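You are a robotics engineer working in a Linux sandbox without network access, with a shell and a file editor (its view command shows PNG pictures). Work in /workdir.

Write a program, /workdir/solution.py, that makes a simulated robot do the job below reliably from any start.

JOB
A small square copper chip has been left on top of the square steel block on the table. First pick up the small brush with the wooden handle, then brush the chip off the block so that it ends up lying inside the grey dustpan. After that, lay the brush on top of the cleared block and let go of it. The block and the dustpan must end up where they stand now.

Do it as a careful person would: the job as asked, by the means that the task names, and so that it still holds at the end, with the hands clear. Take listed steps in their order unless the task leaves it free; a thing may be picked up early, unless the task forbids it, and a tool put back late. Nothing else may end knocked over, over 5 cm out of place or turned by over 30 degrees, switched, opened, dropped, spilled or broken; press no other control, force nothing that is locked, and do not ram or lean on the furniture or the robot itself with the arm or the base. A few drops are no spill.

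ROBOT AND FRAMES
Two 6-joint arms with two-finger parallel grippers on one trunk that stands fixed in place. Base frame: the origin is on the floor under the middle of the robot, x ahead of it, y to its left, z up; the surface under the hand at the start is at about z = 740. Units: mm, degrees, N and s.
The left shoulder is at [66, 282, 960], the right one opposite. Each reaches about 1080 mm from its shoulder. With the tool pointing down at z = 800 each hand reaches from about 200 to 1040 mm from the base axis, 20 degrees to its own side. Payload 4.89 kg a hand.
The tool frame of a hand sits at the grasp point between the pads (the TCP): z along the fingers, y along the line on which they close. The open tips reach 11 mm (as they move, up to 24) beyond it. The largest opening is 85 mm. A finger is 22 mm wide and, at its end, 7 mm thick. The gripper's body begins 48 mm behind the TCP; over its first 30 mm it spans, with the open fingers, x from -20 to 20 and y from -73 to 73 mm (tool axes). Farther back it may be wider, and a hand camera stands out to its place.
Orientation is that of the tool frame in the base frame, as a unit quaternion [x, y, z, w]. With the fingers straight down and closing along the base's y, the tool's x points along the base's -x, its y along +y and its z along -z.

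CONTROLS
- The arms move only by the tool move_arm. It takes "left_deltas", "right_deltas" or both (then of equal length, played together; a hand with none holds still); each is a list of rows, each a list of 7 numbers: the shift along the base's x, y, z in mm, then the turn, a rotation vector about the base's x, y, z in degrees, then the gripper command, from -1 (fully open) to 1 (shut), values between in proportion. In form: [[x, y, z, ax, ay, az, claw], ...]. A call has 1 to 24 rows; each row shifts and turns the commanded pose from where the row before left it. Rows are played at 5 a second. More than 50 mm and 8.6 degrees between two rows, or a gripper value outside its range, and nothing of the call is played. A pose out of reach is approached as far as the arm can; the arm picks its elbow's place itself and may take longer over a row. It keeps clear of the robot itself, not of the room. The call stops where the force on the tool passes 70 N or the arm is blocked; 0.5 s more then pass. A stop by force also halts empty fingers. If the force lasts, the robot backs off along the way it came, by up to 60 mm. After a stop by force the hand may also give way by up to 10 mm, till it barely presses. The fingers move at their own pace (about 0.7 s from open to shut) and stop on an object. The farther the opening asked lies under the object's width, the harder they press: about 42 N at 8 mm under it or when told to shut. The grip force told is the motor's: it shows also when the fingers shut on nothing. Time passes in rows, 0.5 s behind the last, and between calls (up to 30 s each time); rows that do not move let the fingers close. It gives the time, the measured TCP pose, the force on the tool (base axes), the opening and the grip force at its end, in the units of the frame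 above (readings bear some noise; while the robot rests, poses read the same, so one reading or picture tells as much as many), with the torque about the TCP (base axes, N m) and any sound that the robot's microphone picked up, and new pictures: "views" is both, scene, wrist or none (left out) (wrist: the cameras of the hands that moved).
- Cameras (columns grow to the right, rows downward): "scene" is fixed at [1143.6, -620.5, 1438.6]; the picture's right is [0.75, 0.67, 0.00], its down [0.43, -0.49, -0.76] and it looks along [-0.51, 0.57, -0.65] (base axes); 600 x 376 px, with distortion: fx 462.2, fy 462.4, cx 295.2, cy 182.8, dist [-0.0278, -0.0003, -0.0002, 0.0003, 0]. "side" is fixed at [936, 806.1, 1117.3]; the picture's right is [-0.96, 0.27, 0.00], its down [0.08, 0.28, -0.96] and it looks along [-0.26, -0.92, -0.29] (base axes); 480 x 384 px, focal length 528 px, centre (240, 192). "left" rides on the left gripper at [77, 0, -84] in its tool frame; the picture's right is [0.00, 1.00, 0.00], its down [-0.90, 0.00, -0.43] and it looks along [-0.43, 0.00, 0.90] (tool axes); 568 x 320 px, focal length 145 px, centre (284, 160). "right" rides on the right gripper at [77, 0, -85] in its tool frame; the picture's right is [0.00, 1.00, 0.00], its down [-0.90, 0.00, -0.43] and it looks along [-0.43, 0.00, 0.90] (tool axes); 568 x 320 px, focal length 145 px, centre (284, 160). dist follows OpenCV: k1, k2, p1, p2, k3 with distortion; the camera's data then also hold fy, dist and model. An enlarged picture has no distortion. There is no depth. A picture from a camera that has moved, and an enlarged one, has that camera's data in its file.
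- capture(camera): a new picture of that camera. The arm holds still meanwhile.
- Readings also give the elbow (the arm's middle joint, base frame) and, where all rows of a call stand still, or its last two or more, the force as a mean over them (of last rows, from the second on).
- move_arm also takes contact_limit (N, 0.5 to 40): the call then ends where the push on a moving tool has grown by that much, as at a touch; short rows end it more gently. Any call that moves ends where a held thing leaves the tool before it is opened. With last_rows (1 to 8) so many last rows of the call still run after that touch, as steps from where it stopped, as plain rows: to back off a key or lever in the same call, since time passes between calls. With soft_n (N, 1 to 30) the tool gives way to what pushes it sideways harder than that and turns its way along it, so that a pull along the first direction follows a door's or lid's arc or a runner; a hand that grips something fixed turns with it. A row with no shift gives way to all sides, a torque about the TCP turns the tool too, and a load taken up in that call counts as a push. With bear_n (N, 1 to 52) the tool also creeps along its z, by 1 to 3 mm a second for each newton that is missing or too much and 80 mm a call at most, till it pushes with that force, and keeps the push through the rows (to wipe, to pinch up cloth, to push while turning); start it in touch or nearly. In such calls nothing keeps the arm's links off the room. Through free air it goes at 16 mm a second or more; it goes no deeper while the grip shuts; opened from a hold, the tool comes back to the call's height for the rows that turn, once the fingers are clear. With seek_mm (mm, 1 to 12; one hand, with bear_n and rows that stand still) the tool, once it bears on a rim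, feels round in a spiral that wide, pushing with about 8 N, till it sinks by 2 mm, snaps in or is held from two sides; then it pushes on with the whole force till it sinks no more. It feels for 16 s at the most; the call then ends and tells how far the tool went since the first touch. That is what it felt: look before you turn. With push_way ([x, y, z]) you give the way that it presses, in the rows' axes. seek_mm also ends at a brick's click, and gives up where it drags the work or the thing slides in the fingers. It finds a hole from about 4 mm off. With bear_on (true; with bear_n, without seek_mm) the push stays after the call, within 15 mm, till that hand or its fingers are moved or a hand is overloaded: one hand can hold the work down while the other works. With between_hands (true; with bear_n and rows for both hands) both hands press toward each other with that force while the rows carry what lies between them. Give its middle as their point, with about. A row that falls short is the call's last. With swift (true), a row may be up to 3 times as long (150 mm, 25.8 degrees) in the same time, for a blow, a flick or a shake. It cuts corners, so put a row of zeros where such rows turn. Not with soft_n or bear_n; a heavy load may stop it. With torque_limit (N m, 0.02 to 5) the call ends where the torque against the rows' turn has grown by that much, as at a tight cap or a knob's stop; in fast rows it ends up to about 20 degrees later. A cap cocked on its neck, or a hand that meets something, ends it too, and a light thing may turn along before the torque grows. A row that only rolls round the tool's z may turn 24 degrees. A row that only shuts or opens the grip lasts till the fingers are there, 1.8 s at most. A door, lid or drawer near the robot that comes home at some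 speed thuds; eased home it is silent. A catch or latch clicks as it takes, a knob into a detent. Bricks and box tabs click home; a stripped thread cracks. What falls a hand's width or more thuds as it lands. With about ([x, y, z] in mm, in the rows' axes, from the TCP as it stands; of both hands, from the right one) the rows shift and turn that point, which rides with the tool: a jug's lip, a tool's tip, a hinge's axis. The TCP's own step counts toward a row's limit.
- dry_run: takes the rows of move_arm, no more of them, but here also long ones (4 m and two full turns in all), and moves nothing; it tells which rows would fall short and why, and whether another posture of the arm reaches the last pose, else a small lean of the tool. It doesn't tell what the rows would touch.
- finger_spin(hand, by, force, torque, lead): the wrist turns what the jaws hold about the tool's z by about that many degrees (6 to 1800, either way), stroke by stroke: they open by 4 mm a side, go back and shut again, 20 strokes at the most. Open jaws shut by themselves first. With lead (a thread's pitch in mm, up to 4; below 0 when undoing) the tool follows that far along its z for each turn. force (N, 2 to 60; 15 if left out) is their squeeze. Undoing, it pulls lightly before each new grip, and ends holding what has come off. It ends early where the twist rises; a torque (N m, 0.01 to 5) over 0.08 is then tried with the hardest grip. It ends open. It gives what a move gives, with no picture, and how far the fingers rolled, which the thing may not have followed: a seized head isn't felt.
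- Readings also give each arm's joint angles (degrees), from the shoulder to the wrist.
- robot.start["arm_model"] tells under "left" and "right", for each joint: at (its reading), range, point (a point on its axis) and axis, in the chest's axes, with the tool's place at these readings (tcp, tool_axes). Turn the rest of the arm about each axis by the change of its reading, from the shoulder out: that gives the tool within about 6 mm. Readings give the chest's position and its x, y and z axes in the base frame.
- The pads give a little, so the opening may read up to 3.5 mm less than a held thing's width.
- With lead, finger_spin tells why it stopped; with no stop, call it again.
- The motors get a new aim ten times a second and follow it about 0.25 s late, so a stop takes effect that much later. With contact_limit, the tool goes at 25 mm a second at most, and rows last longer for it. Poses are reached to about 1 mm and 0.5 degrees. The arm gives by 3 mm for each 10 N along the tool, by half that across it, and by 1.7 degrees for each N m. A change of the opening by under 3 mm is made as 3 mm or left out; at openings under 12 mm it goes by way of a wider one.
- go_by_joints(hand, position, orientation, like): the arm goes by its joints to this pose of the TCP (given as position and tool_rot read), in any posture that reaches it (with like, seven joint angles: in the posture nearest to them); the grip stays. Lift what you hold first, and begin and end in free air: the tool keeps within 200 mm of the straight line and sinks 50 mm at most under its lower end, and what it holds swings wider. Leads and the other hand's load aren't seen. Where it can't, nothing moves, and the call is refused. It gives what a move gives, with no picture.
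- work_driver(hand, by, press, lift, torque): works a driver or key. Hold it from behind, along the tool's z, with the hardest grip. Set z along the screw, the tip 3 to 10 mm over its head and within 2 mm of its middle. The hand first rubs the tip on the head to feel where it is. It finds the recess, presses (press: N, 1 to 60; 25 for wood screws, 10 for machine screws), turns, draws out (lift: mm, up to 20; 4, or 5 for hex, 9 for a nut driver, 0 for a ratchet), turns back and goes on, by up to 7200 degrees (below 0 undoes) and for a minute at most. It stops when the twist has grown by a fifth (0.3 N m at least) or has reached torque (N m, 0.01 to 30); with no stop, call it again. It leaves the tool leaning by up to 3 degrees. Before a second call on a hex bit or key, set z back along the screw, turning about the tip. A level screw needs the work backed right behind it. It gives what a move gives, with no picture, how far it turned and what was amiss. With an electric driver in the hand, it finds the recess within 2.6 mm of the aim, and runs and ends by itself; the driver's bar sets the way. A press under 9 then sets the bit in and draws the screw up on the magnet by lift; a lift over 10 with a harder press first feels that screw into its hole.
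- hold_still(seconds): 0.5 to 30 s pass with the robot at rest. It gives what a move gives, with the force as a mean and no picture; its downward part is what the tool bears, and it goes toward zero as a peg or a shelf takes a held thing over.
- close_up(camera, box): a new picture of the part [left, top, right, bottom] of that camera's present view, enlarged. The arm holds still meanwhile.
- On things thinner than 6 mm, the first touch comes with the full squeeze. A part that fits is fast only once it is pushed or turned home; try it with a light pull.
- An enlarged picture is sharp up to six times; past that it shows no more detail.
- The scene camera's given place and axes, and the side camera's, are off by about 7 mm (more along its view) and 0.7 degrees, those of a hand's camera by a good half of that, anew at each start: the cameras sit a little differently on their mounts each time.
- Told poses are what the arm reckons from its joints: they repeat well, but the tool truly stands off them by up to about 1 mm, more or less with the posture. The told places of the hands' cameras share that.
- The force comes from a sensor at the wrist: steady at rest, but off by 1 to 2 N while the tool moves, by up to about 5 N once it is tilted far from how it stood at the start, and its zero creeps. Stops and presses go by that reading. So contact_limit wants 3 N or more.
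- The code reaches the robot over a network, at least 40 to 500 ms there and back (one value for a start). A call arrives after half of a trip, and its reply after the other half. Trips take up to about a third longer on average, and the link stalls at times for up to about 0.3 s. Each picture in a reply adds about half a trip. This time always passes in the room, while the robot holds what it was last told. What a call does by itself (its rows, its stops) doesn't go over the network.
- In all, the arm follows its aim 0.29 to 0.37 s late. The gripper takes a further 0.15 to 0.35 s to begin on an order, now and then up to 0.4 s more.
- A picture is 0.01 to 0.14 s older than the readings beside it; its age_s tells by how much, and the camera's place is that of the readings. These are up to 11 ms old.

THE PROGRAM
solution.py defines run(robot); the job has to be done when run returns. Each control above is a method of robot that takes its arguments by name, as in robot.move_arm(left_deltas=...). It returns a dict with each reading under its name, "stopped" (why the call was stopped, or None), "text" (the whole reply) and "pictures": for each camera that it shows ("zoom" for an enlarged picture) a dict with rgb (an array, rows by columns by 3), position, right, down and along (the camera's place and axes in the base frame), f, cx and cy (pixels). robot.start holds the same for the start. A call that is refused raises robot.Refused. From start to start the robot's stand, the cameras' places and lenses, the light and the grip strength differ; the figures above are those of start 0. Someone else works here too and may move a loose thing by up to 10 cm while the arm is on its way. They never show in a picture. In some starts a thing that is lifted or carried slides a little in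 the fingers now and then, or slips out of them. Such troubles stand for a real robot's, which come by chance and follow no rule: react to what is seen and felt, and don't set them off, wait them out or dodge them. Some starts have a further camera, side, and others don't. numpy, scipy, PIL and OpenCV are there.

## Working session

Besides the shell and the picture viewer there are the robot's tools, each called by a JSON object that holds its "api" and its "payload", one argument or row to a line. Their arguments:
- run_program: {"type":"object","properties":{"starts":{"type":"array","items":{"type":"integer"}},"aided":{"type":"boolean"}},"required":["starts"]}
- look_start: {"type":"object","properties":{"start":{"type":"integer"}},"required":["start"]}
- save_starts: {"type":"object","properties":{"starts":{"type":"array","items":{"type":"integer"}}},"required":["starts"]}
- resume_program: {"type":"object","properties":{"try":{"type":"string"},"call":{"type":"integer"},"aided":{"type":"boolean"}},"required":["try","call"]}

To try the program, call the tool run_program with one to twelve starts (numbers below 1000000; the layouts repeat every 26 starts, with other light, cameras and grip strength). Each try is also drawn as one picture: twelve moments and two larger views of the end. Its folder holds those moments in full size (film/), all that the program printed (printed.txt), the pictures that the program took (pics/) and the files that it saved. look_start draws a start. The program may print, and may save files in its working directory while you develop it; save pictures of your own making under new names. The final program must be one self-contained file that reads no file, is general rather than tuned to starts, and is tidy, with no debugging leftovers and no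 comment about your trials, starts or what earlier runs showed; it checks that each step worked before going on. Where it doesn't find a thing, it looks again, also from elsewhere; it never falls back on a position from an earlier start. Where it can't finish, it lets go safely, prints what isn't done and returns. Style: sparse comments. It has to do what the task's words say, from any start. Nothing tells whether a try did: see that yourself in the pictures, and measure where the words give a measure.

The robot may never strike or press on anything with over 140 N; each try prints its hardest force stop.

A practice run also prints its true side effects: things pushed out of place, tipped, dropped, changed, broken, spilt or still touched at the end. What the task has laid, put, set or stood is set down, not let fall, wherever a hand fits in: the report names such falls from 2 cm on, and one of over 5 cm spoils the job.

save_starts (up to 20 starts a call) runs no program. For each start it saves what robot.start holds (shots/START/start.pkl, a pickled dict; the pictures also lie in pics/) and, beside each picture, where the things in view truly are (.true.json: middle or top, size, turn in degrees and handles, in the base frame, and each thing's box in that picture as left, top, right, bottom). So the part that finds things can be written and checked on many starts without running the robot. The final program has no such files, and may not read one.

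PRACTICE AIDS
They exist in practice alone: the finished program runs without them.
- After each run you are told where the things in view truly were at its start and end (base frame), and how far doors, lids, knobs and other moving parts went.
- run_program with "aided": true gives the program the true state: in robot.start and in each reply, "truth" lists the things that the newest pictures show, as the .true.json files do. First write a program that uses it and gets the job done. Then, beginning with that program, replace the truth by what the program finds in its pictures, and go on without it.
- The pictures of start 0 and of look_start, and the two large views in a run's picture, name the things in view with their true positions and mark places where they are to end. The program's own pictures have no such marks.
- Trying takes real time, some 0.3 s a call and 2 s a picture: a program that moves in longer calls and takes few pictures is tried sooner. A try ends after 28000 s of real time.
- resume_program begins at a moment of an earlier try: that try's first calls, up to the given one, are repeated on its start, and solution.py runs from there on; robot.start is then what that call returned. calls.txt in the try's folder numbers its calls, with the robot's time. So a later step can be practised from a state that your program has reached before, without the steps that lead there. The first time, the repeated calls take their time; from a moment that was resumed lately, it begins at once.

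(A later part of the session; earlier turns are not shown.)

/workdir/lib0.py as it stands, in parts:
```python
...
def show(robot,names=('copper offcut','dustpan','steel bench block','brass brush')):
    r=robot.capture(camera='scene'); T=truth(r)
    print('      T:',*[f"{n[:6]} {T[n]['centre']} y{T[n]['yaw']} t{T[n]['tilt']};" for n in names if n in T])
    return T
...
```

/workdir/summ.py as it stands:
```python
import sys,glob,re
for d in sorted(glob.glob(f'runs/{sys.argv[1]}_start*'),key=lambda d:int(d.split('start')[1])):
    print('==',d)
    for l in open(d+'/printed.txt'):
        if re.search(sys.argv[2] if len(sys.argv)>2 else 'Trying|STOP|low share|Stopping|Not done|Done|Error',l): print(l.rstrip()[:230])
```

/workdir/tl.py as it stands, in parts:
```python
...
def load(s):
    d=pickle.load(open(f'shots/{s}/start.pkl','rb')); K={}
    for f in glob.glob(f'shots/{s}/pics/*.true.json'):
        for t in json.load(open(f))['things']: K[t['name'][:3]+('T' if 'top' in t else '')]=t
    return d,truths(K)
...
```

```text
truly, at the start (base frame, mm): brass brush middle [780.0, 235.0, 750.0], turned -180.0 degrees; copper offcut middle [800.0, 20.0, 773.0], turned 90.0 degrees; dustpan top [900.0, -220.0, 745.0], turned 90.0 degrees; steel bench block middle [800.0, 20.0, 755.0], turned 90.0 degrees; dustpan middle [900.0, -258.0, 772.0], turned 90.0 degrees
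truly, at the end (base frame, mm): brass brush middle [799.0, 22.0, 780.0], turned 180.0 degrees; copper offcut middle [899.0, -208.0, 747.0], turned 90.0 degrees; dustpan top [900.0, -221.0, 745.0], turned 90.0 degrees; steel bench block middle [800.0, 20.0, 755.0], turned 90.0 degrees; dustpan middle [900.0, -259.0, 772.0], turned 90.0 degrees
2 | pan [-1.4  1.4 -0.5] lip 764.5/765.7 | chip [-0.6 -2.8  0.5] true in -78,0 z773
    63.1 move_pan     True brush [0.4 0.8 0.4] p15/15 | block [-0.7  0.1] y-0.2 | pan [-1.6  1.7 -0. ] lip 765.7/765.7 | chip [-0.6 -2.8  0.5] true in -54,0 z773
    65.3 check_hold    brush [0.6 1.8 0.4] p14/15 | block [-0.7  0.1] y-0.2 | pan [-1.6  1.7 -0. ] lip 765.7/765.7 | chip [-0.6 -2.8  0.5] true in -54,0 z773
    66.7 see_chip     True brush [0.6 1.8 0.4] p14/15 | block [-0.7  0.1] y-0.2 | pan [-1.7  1.7  0.1] lip 766.1/765.7 | chip [-0.8 -2.6  0.5] true in -54,0 z773
     sink 0.0:0.00/0.0/0.00 -2.1:0.08/0.2/0.05 -3.2:0.35/0.1/0.00 -4.5:-0.14/-0.3/0.02 -6.6:0.14/0.2/0.04 -7.4:0.47/0.8/-0.12 -8.3:2.89/3.2/-0.30 grip 43.8
    79.4 touch_down   0.4 brush [0.9 0.8 7.5] p15/14 | block [-0.7  0.1] y-0.2 | pan [-0.7  1.7  0.1] lip 766.1/765.7 | chip [-0.8 -2.6  0.5] true in -54,-1 z773
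    82.7 stroke        brush [0.2 1.5 0.3] p16/16 | block [-0.7  0.1] y-0.2 | pan [-1.7  1.7  0.1] lip 766.1/765.7 | chip [  0.2 171.4  15.5] true in 120,1 z758
    87.0 check_hold    brush [ 0.8  1.2 -0.1] p15/15 | block [-0.7  0.1] y-0.2 | pan [-0.7  1.7  0.1] lip 766.1/765.7 | chip [  0.2 171.4  15.5] true in 120,0 z758
    89.6 see_chip     True brush [ 0.8  1.2 -0.1] p15/15 | block [-0.7  0.1] y-0.2 | pan [-1.1  1.4 -0.6] lip 764.3/765.7 | chip [-0.8  1.4  1. ] true in 120,0 z758
    94.4 move_pan     True brush [ 0.8  1.2 -0.1] p15/15 | block [-0.7  0.1] y-0.2 | pan [-1.   1.7  0. ] lip 740.0/740.0 | chip [-1.8 24.4 11. ] true in 120,0 z748
    99.0 move_pan     True brush [ 0.8  1.2 -0.1] p15/15 | block [-0.7  0.1] y-0.2 | pan [-0.6  1.7  0. ] lip 740.0/740.0 | chip [-100.8   55.4   12. ] true in 120,1 z747
   105.2 see_chip     True brush [ 0.8  1.2 -0.1] p15/15 | block [-0.7  0.1] y-0.2 | pan [-1.   2.2  0. ] lip 740.0/740.0 | chip [-0.7  1.2  1. ] true in 120,1 z747
   107.9 check_hold    brush [0.  1.2 0.3] p15/15 | block [-0.7  0.1] y-0.2 | pan [-1.   2.2  0. ] lip 740.0/740.0 | chip [-0.7  1.2  1. ] true in 120,1 z747
     sink 0.0:0.00/0.0/0.00 -1.0:-0.60/-0.7/-0.06 -3.4:0.11/0.1/-0.07 -4.5:0.11/0.0/-0.08 -5.7:0.01/-0.1/-0.08 -6.5:2.06/2.8/-0.06 grip 43.9
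   120.1 touch_down   1.7 brush [-0.5  0.1  6.4] p-0/1 | block [-0.7  0.1] y-0.2 | pan [-1.   2.2  0. ] lip 740.0/740.0 | chip [-0.7  1.2  1. ] true in 120,1 z747
   128.7 locate_brush  brush [0.6 1.5 0.3] p-0/0 | block [-0.7  0.1] y-0.2 | pan [-1.   2.2  0. ] lip 740.0/740.0 | chip [-0.7  1.2  1. ] true in 120,1 z747
Done.

start 9: the program ran to its end; ended at 206 s after 132 calls; force stops 0; side effects: none; picture: runs/016_start9/film.png
truly, at the start (base frame, mm): brass brush middle [780.0, 185.0, 750.0], turned -180.0 degrees; copper offcut middle [800.0, -30.0, 773.0], turned 90.0 degrees; dustpan top [900.0, -270.0, 745.0], turned 90.0 degrees; steel bench block middle [800.0, -30.0, 755.0], turned 90.0 degrees
truly, at the end (base frame, mm): brass brush middle [798.0, -27.0, 779.0], turned 146.0 degrees; copper offcut middle [889.0, -256.0, 747.0], turned 80.0 degrees; dustpan top [901.0, -270.0, 745.0], turned 90.0 degrees; steel bench block middle [800.0, -30.0, 755.0], turned 90.0 degrees; dustpan middle [901.0, -307.0, 772.0], turned 90.0 degrees
.8 check_hold    brush [ 0.3  2.9 -2.4] p14/90 | block [0.2 1. ] y0.2 | pan [-0.1  1.1 -0.2] lip 765.4/765.7 | chip [ 0.5 -2.   0.5] true in -53,-2 z773
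   122.9 see_chip     True brush [ 0.3  2.9 -2.4] p14/90 | block [0.2 1. ] y0.2 | pan [-0.6  1.7  0.1] lip 766.2/765.7 | chip [ 0.1 -2.   0.5] true in -53,-2 z773
     sink 0.0:0.00/0.0/0.00 -1.8:-0.06/0.0/-0.05 -3.3:-0.16/-0.3/-0.03 -4.4:0.01/0.0/0.02 -6.0:-0.28/-0.4/-0.02 -6.8:0.42/1.2/-0.24 -7.8:3.22/3.2/-0.40 grip 32.9
   138.4 touch_down   0.6 brush [0.2 3.1 5.4] p15/90 | block [0.2 1. ] y0.2 | pan [0.4 1.7 0.1] lip 766.2/765.7 | chip [ 0.1 -2.   0.5] true in -53,-3 z773
   142.2 stroke        brush [ 1.2  3.7 -2.8] p16/90 | block [0.2 1. ] y0.2 | pan [-0.6  1.7  1.1] lip 766.2/763.1 | chip [ 11.1 173.   15.5] true in 121,12 z758
   147.5 check_hold    brush [ 0.9  2.9 -2.8] p15/90 | block [0.2 1. ] y0.2 | pan [0.4 1.7 0.1] lip 766.2/765.7 | chip [ 11.1 174.   15.5] true in 122,11 z758
   151.0 see_chip     True brush [ 0.9  2.9 -2.8] p15/90 | block [0.2 1. ] y0.2 | pan [ 0.3  1.3 -0.2] lip 765.3/765.7 | chip [0.5 3.5 1.4] true in 122,11 z758
   157.0 move_pan     True brush [ 0.9  2.9 -2.8] p15/90 | block [0.2 1. ] y0.2 | pan [-0.   1.8 -0.1] lip 742.4/742.6 | chip [-1.5 24.5 11.4] true in 122,11 z748
   160.6 move_pan     True brush [ 0.9  2.9 -2.8] p15/90 | block [0.2 1. ] y0.2 | pan [0.5 2.  0. ] lip 740.0/740.0 | chip [-0.5 24.5 12.4] true in 120,11 z747
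   166.4 move_pan     True brush [-0.1  2.9 -1.8] p15/90 | block [0.2 1. ] y0.2 | pan [-0.4  1.7 -1. ] lip 740.0/742.6 | chip [-95.5  54.5  11.4] true in 121,13 z748
   170.1 move_pan     True brush [-0.1  2.9 -1.8] p15/90 | block [0.2 1. ] y0.2 | pan [-0.6  1.8  0.1] lip 740.3/740.0 | chip [-98.5  54.5  11.4] true in 121,13 z748
   177.3 see_chip     True brush [-0.1  2.9 -2.8] p15/90 | block [0.2 1. ] y0.2 | pan [0.7 3.1 0. ] lip 740.0/740.0 | chip [-0.2  1.9  1. ] true in 120,12 z747
   180.9 check_hold    brush [ 0.7  3.2 -1.5] p15/90 | block [0.2 1. ] y0.2 | pan [0.7 3.1 0. ] lip 740.0/740.0 | chip [-0.2  1.9  1. ] true in 120,12 z747
     sink 0.0:0.00/0.0/0.00 -1.3:-0.08/-0.1/-0.03 -3.4:0.04/0.4/-0.06 -3.9:1.69/2.1/-0.23 grip 32.9
   191.7 touch_down   4.2 brush [0.6 1.7 4.4] p-0/90 | block [0.2 1. ] y0.2 | pan [0.7 3.1 0. ] lip 740.0/740.0 | chip [-0.2  1.9  1. ] true in 120,12 z747
   202.1 locate_brush  brush [1.5 2.9 1.3] p0/90 | block [0.2 1. ] y0.2 | pan [0.7 3.1 0. ] lip 740.0/740.0 | chip [-0.2  1.9  1. ] true in 120,12 z747
Done.

start 10: the program ran to its end; ended at 142 s after 99 calls; force stops 0; side effects: none; picture: runs/016_start10/film.png
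truly, at the start (base frame, mm): brass brush middle [780.0, 285.0, 750.0], turned -180.0 degrees; copper offcut middle [800.0, 70.0, 773.0], turned 90.0 degrees; dustpan top [900.0, -170.0, 745.0], turned 90.0 degrees; steel bench block middle [800.0, 70.0, 755.0], turned 90.0 degrees; dustpan middle [900.0, -208.0, 772.0], turned 90.0 degrees
truly, at the end (base frame, mm): brass brush middle [800.0, 72.0, 780.0], turned 180.0 degrees; copper offcut middle [900.0, -153.0, 747.0], turned 90.0 degrees; dustpan top [901.0, -170.0, 745.0], turned 90.0 degrees; steel bench block middle [800.0, 70.0, 755.0], turned 90.0 degrees; dustpan middle [901.0, -208.0, 772.0], turned 90.0 degrees
-1.3] p14/15 | block [-0.4 -0. ] y-0.3 | pan [ 0.8  0.6 -0.1] lip 765.6/765.7 | chip [-1.2 -2.5  0.5] true in -53,-1 z773
    65.8 check_hold    brush [-0.1  0.7  0.1] p15/16 | block [-0.4 -0. ] y-0.3 | pan [ 0.8  1.6 -0.1] lip 765.6/765.7 | chip [-1.2 -2.5  0.5] true in -54,-1 z773
    67.6 see_chip     True brush [-0.1  0.7  0.1] p15/16 | block [-0.4 -0. ] y-0.3 | pan [ 0.6  1.3 -0.1] lip 765.5/765.7 | chip [-1.3 -2.8  0.5] true in -54,-1 z773
     sink 0.0:0.00/0.0/0.00 -1.0:-0.07/0.0/0.04 -3.3:-0.03/-0.2/-0.02 -4.3:0.04/0.0/0.02 -5.3:-0.16/-0.1/0.00 -6.6:2.51/2.7/-0.29 grip 41.2
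    80.1 touch_down   2.0 brush [-1.3  1.3  6.8] p15/15 | block [-0.4 -0. ] y-0.3 | pan [ 0.6  1.3 -0.1] lip 765.5/765.7 | chip [-1.3 -2.8  0.5] true in -54,-1 z773
    83.6 stroke        brush [-1.  -1.8  3. ] p15/16 | block [-0.4 -0. ] y-0.3 | pan [0.6 1.3 0.9] lip 765.5/763.1 | chip [ -1.3 169.2  15.5] true in 118,-1 z758
    88.5 check_hold    brush [-0.4  1.1  1.8] p21/21 | block [-0.4 -0. ] y-0.3 | pan [0.6 1.3 0.9] lip 765.5/763.1 | chip [ -1.3 169.2  15.5] true in 118,-1 z758
    91.6 see_chip     True brush [-0.4  1.1  1.8] p21/21 | block [-0.4 -0. ] y-0.3 | pan [0.4 1.  0.3] lip 764.1/763.1 | chip [0.7 1.4 1.2] true in 118,-1 z758
    97.1 move_pan     True brush [-0.4  0.1  1.8] p21/21 | block [-0.4 -0. ] y-0.3 | pan [-0.   0.7  0. ] lip 740.0/740.0 | chip [ 0.7 22.4 12.2] true in 118,-1 z747
   102.3 move_pan     True brush [-0.4  0.1  1.8] p21/21 | block [-0.4 -0. ] y-0.3 | pan [-0.   1.2  0. ] lip 740.0/740.0 | chip [-96.3  52.4  11.2] true in 116,1 z748
   105.5 move_pan     True brush [-0.4  1.1  1.8] p21/21 | block [-0.4 -0. ] y-0.3 | pan [0.1 0.7 0. ] lip 740.0/740.0 | chip [-99.3  52.4  11.2] true in 116,1 z748
   112.1 see_chip     True brush [-0.4  1.1  1.8] p21/21 | block [-0.4 -0. ] y-0.3 | pan [0.7 1.9 0. ] lip 740.0/740.0 | chip [0.9 1.6 1. ] true in 116,1 z747
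   115.6 check_hold    brush [0.5 1.5 1.2] p18/18 | block [-0.4 -0. ] y-0.3 | pan [0.7 1.9 0. ] lip 740.0/740.0 | chip [0.9 1.6 1. ] true in 116,1 z747
     sink 0.0:0.00/0.0/0.00 -1.2:0.03/-0.1/0.01 -3.6:-0.09/-0.3/0.00 -4.6:-0.12/0.0/0.03 -5.3:0.66/0.8/-0.12 -5.8:4.14/5.1/0.00 grip 40.7
   129.0 touch_down   2.7 brush [-0.4  1.1  6.1] p0/0 | block [-0.4 -0. ] y-0.3 | pan [0.7 1.9 0. ] lip 740.0/740.0 | chip [0.9 1.6 1. ] true in 116,1 z747
   138.7 locate_brush  brush [0.3 0.2 0.3] p-0/0 | block [-0.4 -0. ] y-0.3 | pan [0.7 1.9 0. ] lip 740.0/740.0 | chip [0.9 1.6 1. ] true in 116,1 z747
Done.

start 11: the program ran to its end; ended at 166 s after 115 calls; force stops 0; side effects: none; picture: runs/016_start11/film.png
truly, at the start (base frame, mm): brass brush middle [780.0, 235.0, 750.0], turned -180.0 degrees; copper offcut middle [800.0, 20.0, 773.0], turned 90.0 degrees; dustpan top [900.0, -220.0, 745.0], turned 90.0 degrees; steel bench block middle [800.0, 20.0, 755.0], turned 90.0 degrees; dustpan middle [900.0, -258.0, 772.0], turned 90.0 degrees
truly, at the end (base frame, mm): brass brush middle [800.0, 25.0, 780.0], turned 179.0 degrees; copper offcut middle [902.0, -204.0, 747.0], turned 90.0 degrees; dustpan top [901.0, -220.0, 745.0], turned 90.0 degrees; steel bench block middle [800.0, 20.0, 755.0], turned 90.0 degrees; dustpan middle [901.0, -258.0, 772.0], turned 90.0 degrees
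 pan [-0.6  2.1 -0.2] lip 765.4/765.7 | chip [-0.7 -1.7  0.5] true in -54,0 z773
    87.6 check_hold    brush [-0.3 -1.8 -1.9] p15/15 | block [-0.5  0.7] y-0.1 | pan [-0.6  2.1 -0.2] lip 765.4/765.7 | chip [-0.7 -1.7  0.5] true in -54,0 z773
    89.4 see_chip     True brush [-0.3 -1.8 -0.9] p15/15 | block [-0.5  0.7] y-0.1 | pan [-0.3  1.3 -0.3] lip 764.9/765.7 | chip [-0.5 -1.7  0.5] true in -54,0 z773
     sink 0.0:0.00/0.0/0.00 -1.5:0.15/0.2/0.05 -2.8:-0.02/0.0/0.01 -4.9:-0.01/0.1/0.12 -6.3:0.20/0.3/0.16 -7.3:0.19/0.1/0.12 -8.9:1.55/2.2/0.01 grip 42.4
   103.7 touch_down   -1.6 brush [ 0.6 -1.9  7.9] p15/14 | block [-0.5  0.7] y-0.1 | pan [-0.3  1.3 -0.3] lip 764.9/765.7 | chip [-0.5 -1.7  0.5] true in -54,0 z773
   107.2 stroke        brush [ 0.2 -1.5 -1.3] p15/15 | block [-0.5  0.7] y-0.1 | pan [-0.3  1.3  0.7] lip 764.9/763.1 | chip [ -1.5 169.3  15.5] true in 118,-1 z758
   112.0 check_hold    brush [-0.2 -0.5 -0.8] p21/20 | block [-0.5  0.7] y-0.1 | pan [-0.3  1.3  0.7] lip 764.9/763.1 | chip [ -1.5 169.3  15.5] true in 118,-1 z758
   115.2 see_chip     True brush [-0.2 -0.5 -0.8] p21/20 | block [-0.5  0.7] y-0.1 | pan [-1.3  0.5  0.5] lip 764.5/763.1 | chip [-0.6  0.5  1.3] true in 118,-1 z758
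   120.9 move_pan     True brush [-0.2 -0.5 -0.8] p21/20 | block [-0.5  0.7] y-0.1 | pan [-0.3  1.9  0.2] lip 740.4/740.0 | chip [-1.6 22.5 11.3] true in 118,-1 z748
   126.2 move_pan     True brush [-0.2 -0.5 -0.8] p21/20 | block [-0.5  0.7] y-0.1 | pan [-0.2  0.6  0. ] lip 740.1/740.0 | chip [-98.6  52.5  12.3] true in 118,-1 z747
   129.6 move_pan     True brush [-0.2 -0.5 -0.8] p21/20 | block [-0.5  0.7] y-0.1 | pan [0.1 0.7 0.1] lip 740.3/740.0 | chip [-99.6  53.5  12.3] true in 118,-1 z747
   135.9 see_chip     True brush [-0.2 -0.5 -0.8] p21/20 | block [-0.5  0.7] y-0.1 | pan [0.1 1.4 0. ] lip 740.0/740.0 | chip [-0.4  1.6  1. ] true in 118,-1 z747
   139.6 check_hold    brush [-0.2 -1.5 -0.4] p15/14 | block [-0.5  0.7] y-0.1 | pan [0.1 1.4 0. ] lip 740.0/740.0 | chip [-0.4  1.6  1. ] true in 118,-1 z747
     sink 0.0:0.00/0.0/0.00 -1.4:0.12/0.1/0.03 -3.4:0.02/0.1/0.02 -4.4:0.08/0.1/0.01 -5.6:0.26/0.4/0.05 -6.3:3.27/3.5/0.03 grip 42.8
   153.0 touch_down   2.1 brush [-0.6 -1.1  6. ] p-0/1 | block [-0.5  0.7] y-0.1 | pan [0.1 1.4 0. ] lip 740.0/740.0 | chip [-0.4  1.6  1. ] true in 118,-1 z747
   162.4 locate_brush  brush [0.1 1.6 0.3] p-0/0 | block [-0.5  0.7] y-0.1 | pan [0.1 1.4 0. ] lip 740.0/740.0 | chip [-0.4  1.6  1. ] true in 118,-1 z747
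Done.

start 12: the program ran to its end; ended at 147 s after 101 calls; force stops 0; side effects: none; picture: runs/016_start12/film.png
truly, at the start (base frame, mm): brass brush middle [780.0, 285.0, 750.0], turned -180.0 degrees; copper offcut middle [800.0, 70.0, 773.0], turned 90.0 degrees; dustpan top [900.0, -170.0, 745.0], turned 90.0 degrees; steel bench block middle [800.0, 70.0, 755.0], turned 90.0 degrees
truly, at the end (base frame, mm): brass brush middle [800.0, 74.0, 780.0], turned 180.0 degrees; copper offcut middle [896.0, -154.0, 747.0], turned 90.0 degrees; dustpan top [901.0, -170.0, 745.0], turned 89.0 degrees; steel bench block middle [800.0, 70.0, 755.0], turned 90.0 degrees; dustpan middle [901.0, -208.0, 772.0], turned 89.0 degrees
.3 -0. ] p15/15 | block [0.1 1. ] y0.1 | pan [-0.7  1.  -0.2] lip 765.2/765.7 | chip [-0.1 -1.9  0.5] true in -53,-3 z773
    70.0 check_hold    brush [0.4 1.5 0.7] p15/15 | block [0.1 1. ] y0.1 | pan [-0.7  1.  -0.2] lip 765.2/765.7 | chip [-0.1 -1.9  0.5] true in -53,-3 z773
    71.7 see_chip     True brush [0.4 1.5 0.7] p15/15 | block [0.1 1. ] y0.1 | pan [-0.5  1.  -0.1] lip 765.6/765.7 | chip [-0.4 -2.3  0.5] true in -53,-3 z773
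     sink 0.0:0.00/0.0/0.00 -1.1:0.02/-0.1/0.03 -3.4:-0.03/0.0/0.05 -4.4:0.02/0.0/0.05 -5.6:0.08/0.1/0.07 -7.1:2.31/2.3/-0.18 grip 24.8
    84.1 touch_down   1.5 brush [0.5 1.2 6.4] p15/14 | block [0.1 1. ] y0.1 | pan [-0.5  1.  -0.1] lip 765.6/765.7 | chip [-0.4 -2.3  0.5] true in -53,-3 z773
    87.6 stroke        brush [ 0.3  1.4 -0.2] p16/15 | block [0.1 1. ] y0.1 | pan [-0.5  1.   0.9] lip 765.6/763.1 | chip [ -0.4 171.7  15.5] true in 121,-0 z758
    92.3 check_hold    brush [ 0.1  1.  -0.7] p14/15 | block [0.1 1. ] y0.1 | pan [-0.5  1.   0.9] lip 765.6/763.1 | chip [ -0.4 171.7  15.5] true in 121,-0 z758
    95.3 see_chip     True brush [ 0.1  1.  -0.7] p14/15 | block [0.1 1. ] y0.1 | pan [-0.9  1.4  0.5] lip 764.6/763.1 | chip [-0.2  1.5  1.1] true in 121,-0 z758
   100.8 move_pan     True brush [ 0.1  1.  -0.7] p14/15 | block [0.1 1. ] y0.1 | pan [-0.1  0.6  0.5] lip 741.4/740.0 | chip [-1.2 22.5 11.1] true in 121,-0 z748
   105.9 move_pan     True brush [0.1 1.  0.3] p14/15 | block [0.1 1. ] y0.1 | pan [-0.9  0.6  0. ] lip 740.0/740.0 | chip [-92.2  51.5  12.1] true in 118,6 z747
   109.1 move_pan     True brush [0.1 1.  0.3] p14/15 | block [0.1 1. ] y0.1 | pan [-0.4  0.5  0.1] lip 740.4/740.0 | chip [-96.2  51.5  12.1] true in 118,5 z747
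   115.8 see_chip     True brush [0.1 1.  0.3] p14/15 | block [0.1 1. ] y0.1 | pan [-0.3  1.3  0. ] lip 740.0/740.0 | chip [-0.8  2.   1. ] true in 118,5 z747
   119.0 check_hold    brush [ 0.6  1.3 -0.2] p15/15 | block [0.1 1. ] y0.1 | pan [-0.3  1.3  0. ] lip 740.0/740.0 | chip [-0.8  2.   1. ] true in 118,5 z747
     sink 0.0:0.00/0.0/0.00 -1.3:0.09/-0.1/0.02 -2.2:0.24/0.1/0.04 -4.6:0.16/-0.1/0.03 -5.9:0.30/0.2/0.05 -6.7:0.93/1.0/-0.01 -6.7:5.33/5.5/-0.01 grip 24.6
   133.8 touch_down   1.6 brush [-1.   0.3  6.3] p-0/0 | block [0.1 1. ] y0.1 | pan [-0.3  1.3  0. ] lip 740.0/740.0 | chip [-0.8  2.   1. ] true in 118,5 z747
   143.7 locate_brush  brush [0.3 1.5 0.3] p-0/0 | block [0.1 1. ] y0.1 | pan [-0.3  1.3  0. ] lip 740.0/740.0 | chip [-0.8  2.   1. ] true in 118,5 z747
Done.
```

```bash
cd /workdir && python3 summ.py 016 'Trying|STOP|low share|Stopping|Not done'; sed -n '/Trying/,$p' runs/016_start9/printed.txt | head -8 | cut -c1-200; echo; grep -v move_pan runs/016_start5/printed.txt | head -24 | cut -c1-200
```

```text
== runs/016_start0
Trying again: the brush is not where it was.
== runs/016_start1
     low share block 0.46 find
== runs/016_start2
Trying again: the brush is not where it was.
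     low share dustpan 0.65 see_pan
== runs/016_start4
== runs/016_start5
Trying again: the brush is not where it was.
     low share dustpan 0.55 see_pan
   STOP 74.4 stopped in row 2 (right hand): the force on the tool changed by as much as was asked; the commanded pose now l
     low share dustpan 0.59 see_pan
== runs/016_start6
Trying again: the brush is not where it was.
== runs/016_start7
     low share brush 0.00 find
     low share brush 0.00 find
     low share brush 0.00 find
     low share dustpan 0.64 see_pan
     low share dustpan 0.66 see_pan
== runs/016_start8
== runs/016_start9
   STOP 31.6 stopped in row 5 (left hand): the held thing left the tool; the commanded pose is now the measured one
Trying again: the left hand lost its hold.
Trying again: the brush is not where it was.
     low share dustpan 0.65 see_pan
== runs/016_start10
== runs/016_start11
Trying again: the brush is not where it was.
== runs/016_start12
Trying again: the left hand lost its hold.
    45.2 locate_brush  brush [0.7 2.2 1.3] p0/90 | block [0.2 1. ] y0.2 | pan [ 3.1 -8.8  0. ] lip 740.0/740.0 | chip [0.2 1.  0.5] true in -106,100 z773
    51.0 take_brush RAISED the brush is not where it was
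Trying again: the brush is not where it was.
    61.5 locate_brush  brush [1.7 3.  1.3] p0/90 | block [0.2 1. ] y0.2 | pan [ 3.1 -8.8  0. ] lip 740.0/740.0 | chip [0.2 1.  0.5] true in -106,100 z773
    72.1 take_brush    brush [-0.3  3.   1.3] p0/90 | block [0.2 1. ] y0.2 | pan [ 3.1 -8.8  0. ] lip 740.0/740.0 | chip [0.2 1.  0.5] true in -106,100 z773
    76.0 check_hold    brush [ 1.   2.9 -1.8] p14/90 | block [0.2 1. ] y0.2 | pan [ 3.1 -8.8  0. ] lip 740.0/740.0 | chip [0.2 1.  0.5] true in -106,100 z773
    76.0 see_chip     True brush [ 1.   2.9 -1.8] p14/90 | block [0.2 1. ] y0.2 | pan [ 3.1 -8.8  0. ] lip 740.0/740.0 | chip [ 0.5 -2.   0.5] true in -106,100 z773

     6.7 survey        block [-0.   1.8] y-0.0 | pan [ -3.9 -28.    0. ] lip 740.0/740.0 | chip [-0.   1.8  0.5] true in -106,100 z773
    14.5 locate_brush  brush [0.1 2.  0.3] p0/0 | block [-0.   1.8] y-0.0 | pan [ -3.9 -28.    0. ] lip 740.0/740.0 | chip [-0.   1.8  0.5] true in -106,100 z773
    18.8 take_brush RAISED the brush is not where it was
Trying again: the brush is not where it was.
    27.7 locate_brush  brush [0.1 1.1 0.3] p0/0 | block [-0.   1.8] y-0.0 | pan [ -3.9 -28.    0. ] lip 740.0/740.0 | chip [-0.   1.8  0.5] true in -106,100 z773
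    37.6 take_brush    brush [-0.9  1.1 -0.7] p0/0 | block [-0.   1.8] y-0.0 | pan [ -3.9 -28.    0. ] lip 740.0/740.0 | chip [-0.   1.8  0.5] true in -106,100 z773
    41.4 check_hold    brush [-1.4  1.8 -0.7] p14/15 | block [-0.   1.8] y-0.0 | pan [ -3.9 -28.    0. ] lip 740.0/740.0 | chip [-0.   1.8  0.5] true in -106,100 z773
    41.4 see_chip     True brush [-1.4  1.8 -0.7] p14/15 | block [-0.   1.8] y-0.0 | pan [ -3.9 -28.    0. ] lip 740.0/740.0 | chip [-0.3 -0.9  0.5] true in -106,100 z773
    57.9 take_pan      brush [-1.4  1.8  0.3] p14/15 | block [-0.   1.8] y-0.0 | pan [-0.2  0.8  0. ] lip 740.0/740.0 | chip [-0.3 -0.9  0.5] true in -106,100 z773
     low share dustpan 0.55 see_pan
   STOP 74.4 stopped in row 2 (right hand): the force on the tool changed by as much as was asked; the commanded pose now l
    82.5 check_hold    brush [-0.5  1.1  0. ] p15/16 | block [-0.   1.8] y-0.0 | pan [-0.6  1.3  0.6] lip 764.8/763.1 | chip [-0.3 -0.9  0.5] true in -52,1 z773
    83.9 see_chip     True brush [-0.5  1.1  0. ] p15/16 | block [-0.   1.8] y-0.0 | pan [0.2 0.8 0.1] lip 763.6/763.1 | chip [-0.5 -1.1  0.5] true in -52,1 z773
     sink 0.0:0.00/0.0/0.00 -1.0:-0.07/0.2/-0.04 -3.0:-0.75/-0.7/-0.05 -4.2:-0.37/-0.2/-0.03 -5.3:0.91/1.4/-0.20 -6.6:1.81/1.6/-0.18 grip 23.1
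    95.7 touch_down   1.5 brush [-1.4  1.   6.7] p15/15 | block [-0.   1.8] y-0.0 | pan [0.2 0.8 0.1] lip 763.6/763.1 | chip [-0.5 -1.1  0.5] true in -52,1 z773
    98.9 stroke        brush [-0.6  2.1  0.4] p15/15 | block [-0.   1.8] y-0.0 | pan [0.2 0.8 1.1] lip 763.6/760.6 | chip [ 0.5 66.9  6.5] true in 16,2 z767
   103.3 check_hold    brush [-1.3  1.9  0. ] p13/15 | block [-0.   1.8] y-0.0 | pan [0.2 0.8 1.1] lip 763.6/760.6 | chip [ 0.5 66.9  6.5] true in 16,2 z767
   108.5 see_chip     True brush [-1.5  1.9  0. ] p13/15 | block [-0.   1.8] y-0.0 | pan [-0.1  0.4  0.3] lip 761.5/760.6 | chip [-0.8 -1.1  1.5] true in 16,2 z766
   115.0 check_hold    brush [-0.6  1.3  0.2] p15/16 | block [-0.   1.8] y-0.0 | pan [-0.6  1.2  0.4] lip 764.1/763.1 | chip [ 0.2 -0.1 -1.5] true in 16,3 z769
   117.8 see_chip     True brush [-0.6  1.3  0.2] p15/16 | block [-0.   1.8] y-0.0 | pan [-0.9  1.2  0.6] lip 764.7/763.1 | chip [0.3 2.2 0.9] true in 16,3 z769
     sink 0.0:0.00/0.0/0.00 -2.0:0.28/0.6/0.06 -3.4:0.03/0.1/0.06 -5.0:0.34/0.1/0.00 -6.0:0.70/0.6/-0.14 -6.9:2.65/2.5/-0.27 grip 22.1
   129.9 touch_down   1.9 brush [-0.9  1.4  6.5] p15/15 | block [-0.   1.8] y-0.0 | pan [-0.9  1.2  0.6] lip 764.7/763.1 | chip [0.3 2.2 1.9] true in 16,3 z768
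   132.5 stroke        brush [-0.5  2.  -0.1] p15/16 | block [-0.   1.8] y-0.0 | pan [-0.9  1.2  0.6] lip 764.7/763.1 | chip [  1.3 107.2  11.9] true in 122,4 z758
   137.0 check_hold    brush [-0.8  1.3 -0.3] p15/16 | block [-0.   1.8] y-0.0 | pan [-0.9  1.2  0.6] lip 764.7/763.1 | chip [  1.3 107.2  11.9] true in 122,4 z758
```

View /workdir/runs/016_start9/film.png

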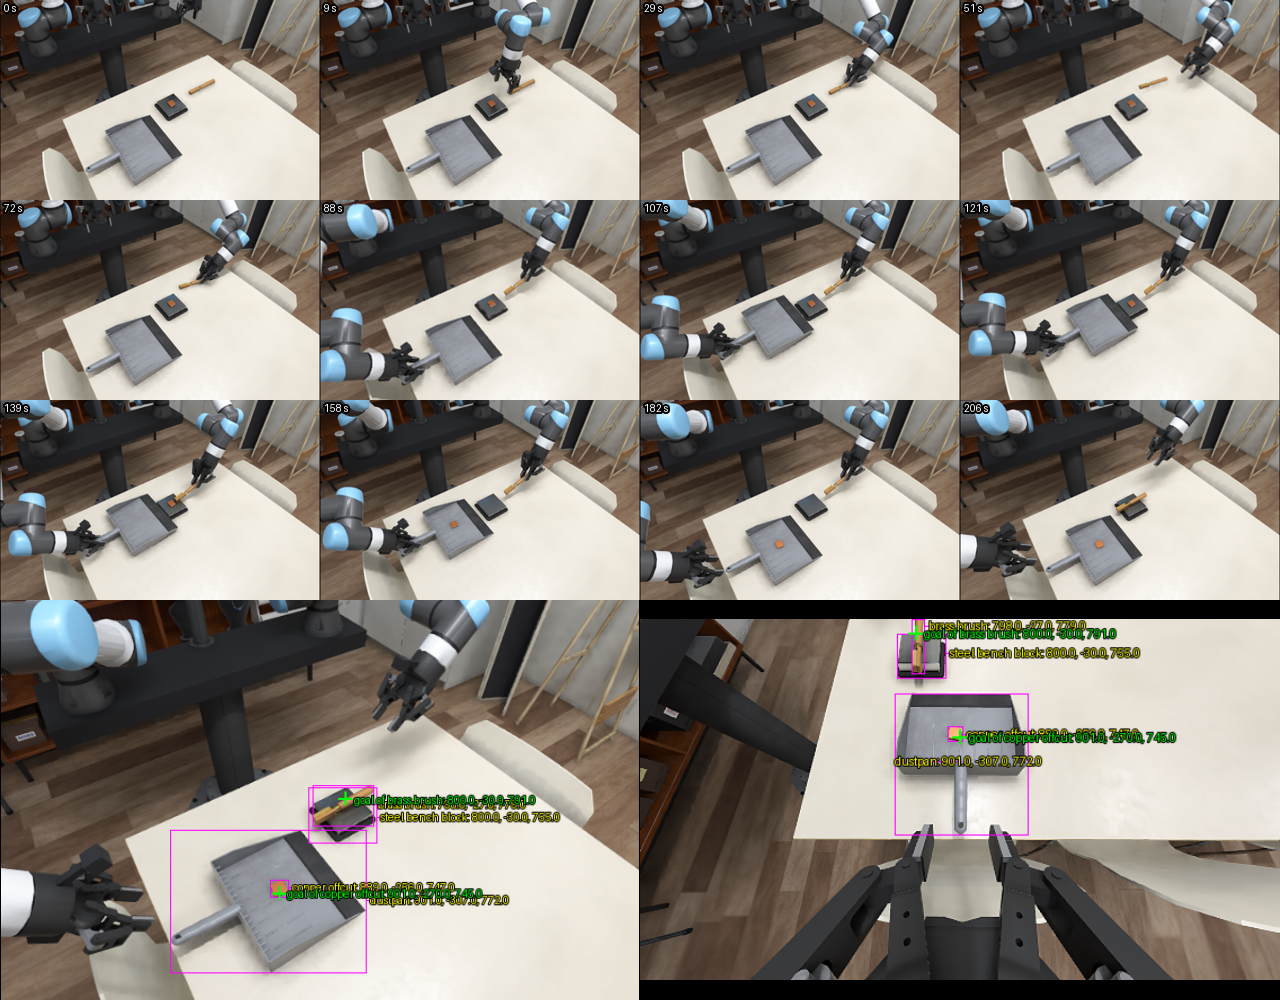

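```bash
cd /workdir && sed -n '/take_pan/,/check_hold/p' runs/016_start5/printed.txt | cut -c1-24,80-200; head -9 runs/016_start7/printed.txt | cut -c1-120; echo; head -12 runs/016_start12/printed.txt | cut -c1-120; echo;  head -9 runs/016_start9/printed.txt | cut -c1-120
```

```text
    57.9 take_pan      b| pan [-0.2  0.8  0. ] lip 740.0/740.0 | chip [-0.3 -0.9  0.5] true in -106,100 z773
    63.6 move_pan     Tr0.0 | pan [-0.   0.6  0. ] lip 740.0/740.0 | chip [-0.3 -0.9  0.5] true in -74,1 z773
    67.0 move_pan     Tr0.0 | pan [-0.6  0.6 -0. ] lip 760.5/760.6 | chip [-0.3 -0.9  0.5] true in -74,0 z773
    69.3 move_pan     Tr0.0 | pan [-0.8  0.7 -0.2] lip 765.2/765.7 | chip [-0.3 -0.9  0.5] true in -74,0 z773
     low share dustpan 0
    72.7 move_pan     Tr0.0 | pan [-3.4 -3.3  1.5] lip 767.0/763.1 | chip [-0.3 -0.9  0.5] true in -52,1 z773
   STOP 74.4 stopped in  much as was asked; the commanded pose now l
    75.4 move_pan     Fa-0.0 | pan [-0.3  0.9 -0.4] lip 762.2/763.1 | chip [-0.3 -0.9  0.5] true in -50,4 z773
    77.8 move_pan     Tr0.0 | pan [-1.4  0.6 -0. ] lip 768.4/768.3 | chip [-0.3 -0.9  0.5] true in -50,1 z773
    80.1 move_pan     Tr0.0 | pan [-0.6  1.3  0.6] lip 764.8/763.1 | chip [-0.3 -0.9  0.5] true in -52,1 z773
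    82.5 check_hold    b| pan [-0.6  1.3  0.6] lip 764.8/763.1 | chip [-0.3 -0.9  0.5] true in -52,1 z773
     6.7 survey        block [ 0.4 -0. ] y-0.1 | pan [-4.1  8.8  0. ] lip 740.0/740.0 | chip [ 0.4 -0.   0.5] true in -1
     low share brush 0.00 find
     low share brush 0.00 find
     low share brush 0.00 find
    37.1 locate_brush  brush [0.3 1.7 0.3] p-0/0 | block [ 0.4 -0. ] y-0.1 | pan [-4.1  8.8  0. ] lip 740.0/740.0 | chip
    46.9 take_brush    brush [ 0.3  1.7 -0.7] p-0/0 | block [ 0.4 -0. ] y-0.1 | pan [-4.1  8.8  0. ] lip 740.0/740.0 | c
    50.1 check_hold    brush [ 0.3  1.7 -0.3] p14/15 | block [ 0.4 -0. ] y-0.1 | pan [-4.1  8.8  0. ] lip 740.0/740.0 | 
    50.1 see_chip     True brush [ 0.3  1.7 -0.3] p14/15 | block [ 0.4 -0. ] y-0.1 | pan [-4.1  8.8  0. ] lip 740.0/740.
    64.7 take_pan      brush [ 0.3  1.7 -0.3] p14/15 | block [ 0.4 -0. ] y-0.1 | pan [0.2 1.8 0. ] lip 740.0/740.0 | chi

     7.3 survey        block [0.1 1. ] y0.1 | pan [4.5 4.4 0. ] lip 740.0/740.0 | chip [0.1 1.  0.5] true in -106,100 z7
    19.5 locate_brush  brush [0.5 1.5 0.3] p0/0 | block [0.1 1. ] y0.1 | pan [4.5 4.4 0. ] lip 740.0/740.0 | chip [0.1 1
    29.9 take_brush    brush [ 0.5  1.5 -0.7] p0/0 | block [0.1 1. ] y0.1 | pan [4.5 4.4 0. ] lip 740.0/740.0 | chip [0.
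    35.2 check_hold    brush [ 0.5  1.3 -0. ] p15/15 | block [0.1 1. ] y0.1 | pan [4.5 4.4 0. ] lip 740.0/740.0 | chip [
    35.2 see_chip     True brush [ 0.5  1.3 -0. ] p15/15 | block [0.1 1. ] y0.1 | pan [4.5 4.4 0. ] lip 740.0/740.0 | ch
    50.6 take_pan      brush [ 0.5  1.3 -0. ] p15/15 | block [0.1 1. ] y0.1 | pan [-0.4  0.3  0. ] lip 740.0/740.0 | chi
    56.8 move_pan     True brush [ 0.5  1.3 -0. ] p15/15 | block [0.1 1. ] y0.1 | pan [-0.2  0.8  0. ] lip 740.0/740.0 |
    60.4 move_pan     True brush [ 0.5  1.3 -0. ] p15/15 | block [0.1 1. ] y0.1 | pan [0.5 1.1 0.6] lip 759.7/758.0 | ch
    63.3 move_pan     True brush [ 0.5  1.3 -0. ] p15/15 | block [0.1 1. ] y0.1 | pan [-1.1  1.4  0.6] lip 764.7/763.1 |
    67.1 move_pan     True brush [ 0.5  1.3 -0. ] p15/15 | block [0.1 1. ] y0.1 | pan [-0.7  1.  -0.2] lip 765.2/765.7 |
    70.0 check_hold    brush [0.4 1.5 0.7] p15/15 | block [0.1 1. ] y0.1 | pan [-0.7  1.  -0.2] lip 765.2/765.7 | chip [
    71.7 see_chip     True brush [0.4 1.5 0.7] p15/15 | block [0.1 1. ] y0.1 | pan [-0.5  1.  -0.1] lip 765.6/765.7 | ch

     8.0 survey        block [0.2 1. ] y0.2 | pan [ 3.1 -8.8  0. ] lip 740.0/740.0 | chip [0.2 1.  0.5] true in -106,100
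    17.2 locate_brush  brush [0.8 1.6 0.3] p0/0 | block [0.2 1. ] y0.2 | pan [ 3.1 -8.8  0. ] lip 740.0/740.0 | chip [0.
    28.8 take_brush    brush [-0.2  1.6 -0.7] p0/0 | block [0.2 1. ] y0.2 | pan [ 3.1 -8.8  0. ] lip 740.0/740.0 | chip 
   STOP 31.6 stopped in row 5 (left hand): the held thing left the tool; the commanded pose is now the measured one
Trying again: the left hand lost its hold.
    45.2 locate_brush  brush [0.7 2.2 1.3] p0/90 | block [0.2 1. ] y0.2 | pan [ 3.1 -8.8  0. ] lip 740.0/740.0 | chip [0
    51.0 take_brush RAISED the brush is not where it was
Trying again: the brush is not where it was.
    61.5 locate_brush  brush [1.7 3.  1.3] p0/90 | block [0.2 1. ] y0.2 | pan [ 3.1 -8.8  0. ] lip 740.0/740.0 | chip [0
```

```bash
cd /workdir && sed -n '13,22p' runs/016_start12/printed.txt | cut -c1-200; cat > show.py <<'EOF'
# show.py run idx... : pictures from a log with the model overlaid
exec(open('tl.py').read())
L=pickle.load(open(f'runs/{sys.argv[1]}/log.pkl','rb'))
if len(sys.argv)==2:
    for i,e in enumerate(L): print(i,e['clock'],e['cam'],'>'.join(w for w in e['who'] if w not in('run','work','_run','<module>'))[-70:], e['K'].get('bra',{}).get('centre'),e['K'].get('bra',{}).get('tilt'))
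else:
    ims=[]
    for i in map(int,sys.argv[2:]):
        e=L[i]; im=np.ascontiguousarray(e['pic']['rgb'][:,:,::-1]); cv2.putText(im,f"{i} {e['clock']}",(5,15),0,.5,(0,0,255)); ims.append(im)
    while len(ims)%2: ims.append(ims[0]*0)
    cv2.imwrite('view/s.png',np.vstack([np.hstack(ims[k:k+2]) for k in range(0,len(ims),2)]))
EOF
python3 show.py 016_start7 | head -12; python3 show.py 016_start9 | head -16 | tail -11; python3 show.py 016_start7 1 2 3 4 5 6
```

```text
     sink 0.0:0.00/0.0/0.00 -1.1:0.02/-0.1/0.03 -3.4:-0.03/0.0/0.05 -4.4:0.02/0.0/0.05 -5.6:0.08/0.1/0.07 -7.1:2.31/2.3/-0.18 grip 24.8
    84.1 touch_down   1.5 brush [0.5 1.2 6.4] p15/14 | block [0.1 1. ] y0.1 | pan [-0.5  1.  -0.1] lip 765.6/765.7 | chip [-0.4 -2.3  0.5] true in -53,-3 z773
    87.6 stroke        brush [ 0.3  1.4 -0.2] p16/15 | block [0.1 1. ] y0.1 | pan [-0.5  1.   0.9] lip 765.6/763.1 | chip [ -0.4 171.7  15.5] true in 121,-0 z758
    92.3 check_hold    brush [ 0.1  1.  -0.7] p14/15 | block [0.1 1. ] y0.1 | pan [-0.5  1.   0.9] lip 765.6/763.1 | chip [ -0.4 171.7  15.5] true in 121,-0 z758
    95.3 see_chip     True brush [ 0.1  1.  -0.7] p14/15 | block [0.1 1. ] y0.1 | pan [-0.9  1.4  0.5] lip 764.6/763.1 | chip [-0.2  1.5  1.1] true in 121,-0 z758
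   100.8 move_pan     True brush [ 0.1  1.  -0.7] p14/15 | block [0.1 1. ] y0.1 | pan [-0.1  0.6  0.5] lip 741.4/740.0 | chip [-1.2 22.5 11.1] true in 121,-0 z748
   105.9 move_pan     True brush [0.1 1.  0.3] p14/15 | block [0.1 1. ] y0.1 | pan [-0.9  0.6  0. ] lip 740.0/740.0 | chip [-92.2  51.5  12.1] true in 118,6 z747
   109.1 move_pan     True brush [0.1 1.  0.3] p14/15 | block [0.1 1. ] y0.1 | pan [-0.4  0.5  0.1] lip 740.4/740.0 | chip [-96.2  51.5  12.1] true in 118,5 z747
   115.8 see_chip     True brush [0.1 1.  0.3] p14/15 | block [0.1 1. ] y0.1 | pan [-0.3  1.3  0. ] lip 740.0/740.0 | chip [-0.8  2.   1. ] true in 118,5 z747
   119.0 check_hold    brush [ 0.6  1.3 -0.2] p15/15 | block [0.1 1. ] y0.1 | pan [-0.3  1.3  0. ] lip 740.0/740.0 | chip [-0.8  2.   1. ] true in 118,5 z747
0 6.7 left survey>approach [780.0, 285.0, 750.0] 0
1 23.1 left take_brush>locate_brush>approach>sightings>vantages [780.0, 285.0, 750.0] 0
2 28.3 left take_brush>locate_brush>approach>sightings>vantages [780.0, 285.0, 750.0] 0
3 34.6 left sweep>take_brush>locate_brush>approach [780.0, 285.0, 750.0] 0
4 37.1 left sweep>take_brush>locate_brush [780.0, 285.0, 750.0] 0
5 40.2 left sweep>take_brush [780.0, 285.0, 750.0] 0
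6 43.9 left sweep>take_brush [780.0, 285.0, 750.0] 0
7 46.9 left sweep>take_brush [780.0, 285.0, 751.0] 0
8 50.1 left sweep>hover>check_hold [801.0, 230.0, 819.0] 15
9 56.3 right sweep>hold_pan>take_pan>approach [801.0, 230.0, 819.0] 15
10 62.3 right sweep>hold_pan>take_pan>see_pan [801.0, 230.0, 819.0] 15
11 65.9 right sweep>hold_pan>see_pan [801.0, 230.0, 819.0] 15
5 28.8 left sweep>take_brush [781.0, 185.0, 751.0] 0
6 38.5 left sweep>take_brush>locate_brush>approach [822.0, 168.0, 749.0] 90
7 42.0 left sweep>take_brush>locate_brush>approach [822.0, 168.0, 749.0] 90
8 45.2 left sweep>take_brush>locate_brush [822.0, 168.0, 749.0] 90
9 49.3 left sweep>take_brush [731.0, 167.0, 749.0] 90
10 54.1 left sweep>take_brush>locate_brush>approach [731.0, 167.0, 749.0] 90
11 58.3 left sweep>take_brush>locate_brush>approach [731.0, 167.0, 749.0] 90
12 61.5 left sweep>take_brush>locate_brush [731.0, 167.0, 749.0] 90
13 65.3 left sweep>take_brush [731.0, 167.0, 749.0] 90
14 69.8 left sweep>take_brush [731.0, 167.0, 749.0] 90
15 76.0 left sweep>hover>check_hold [799.0, 130.0, 817.0] 90
```

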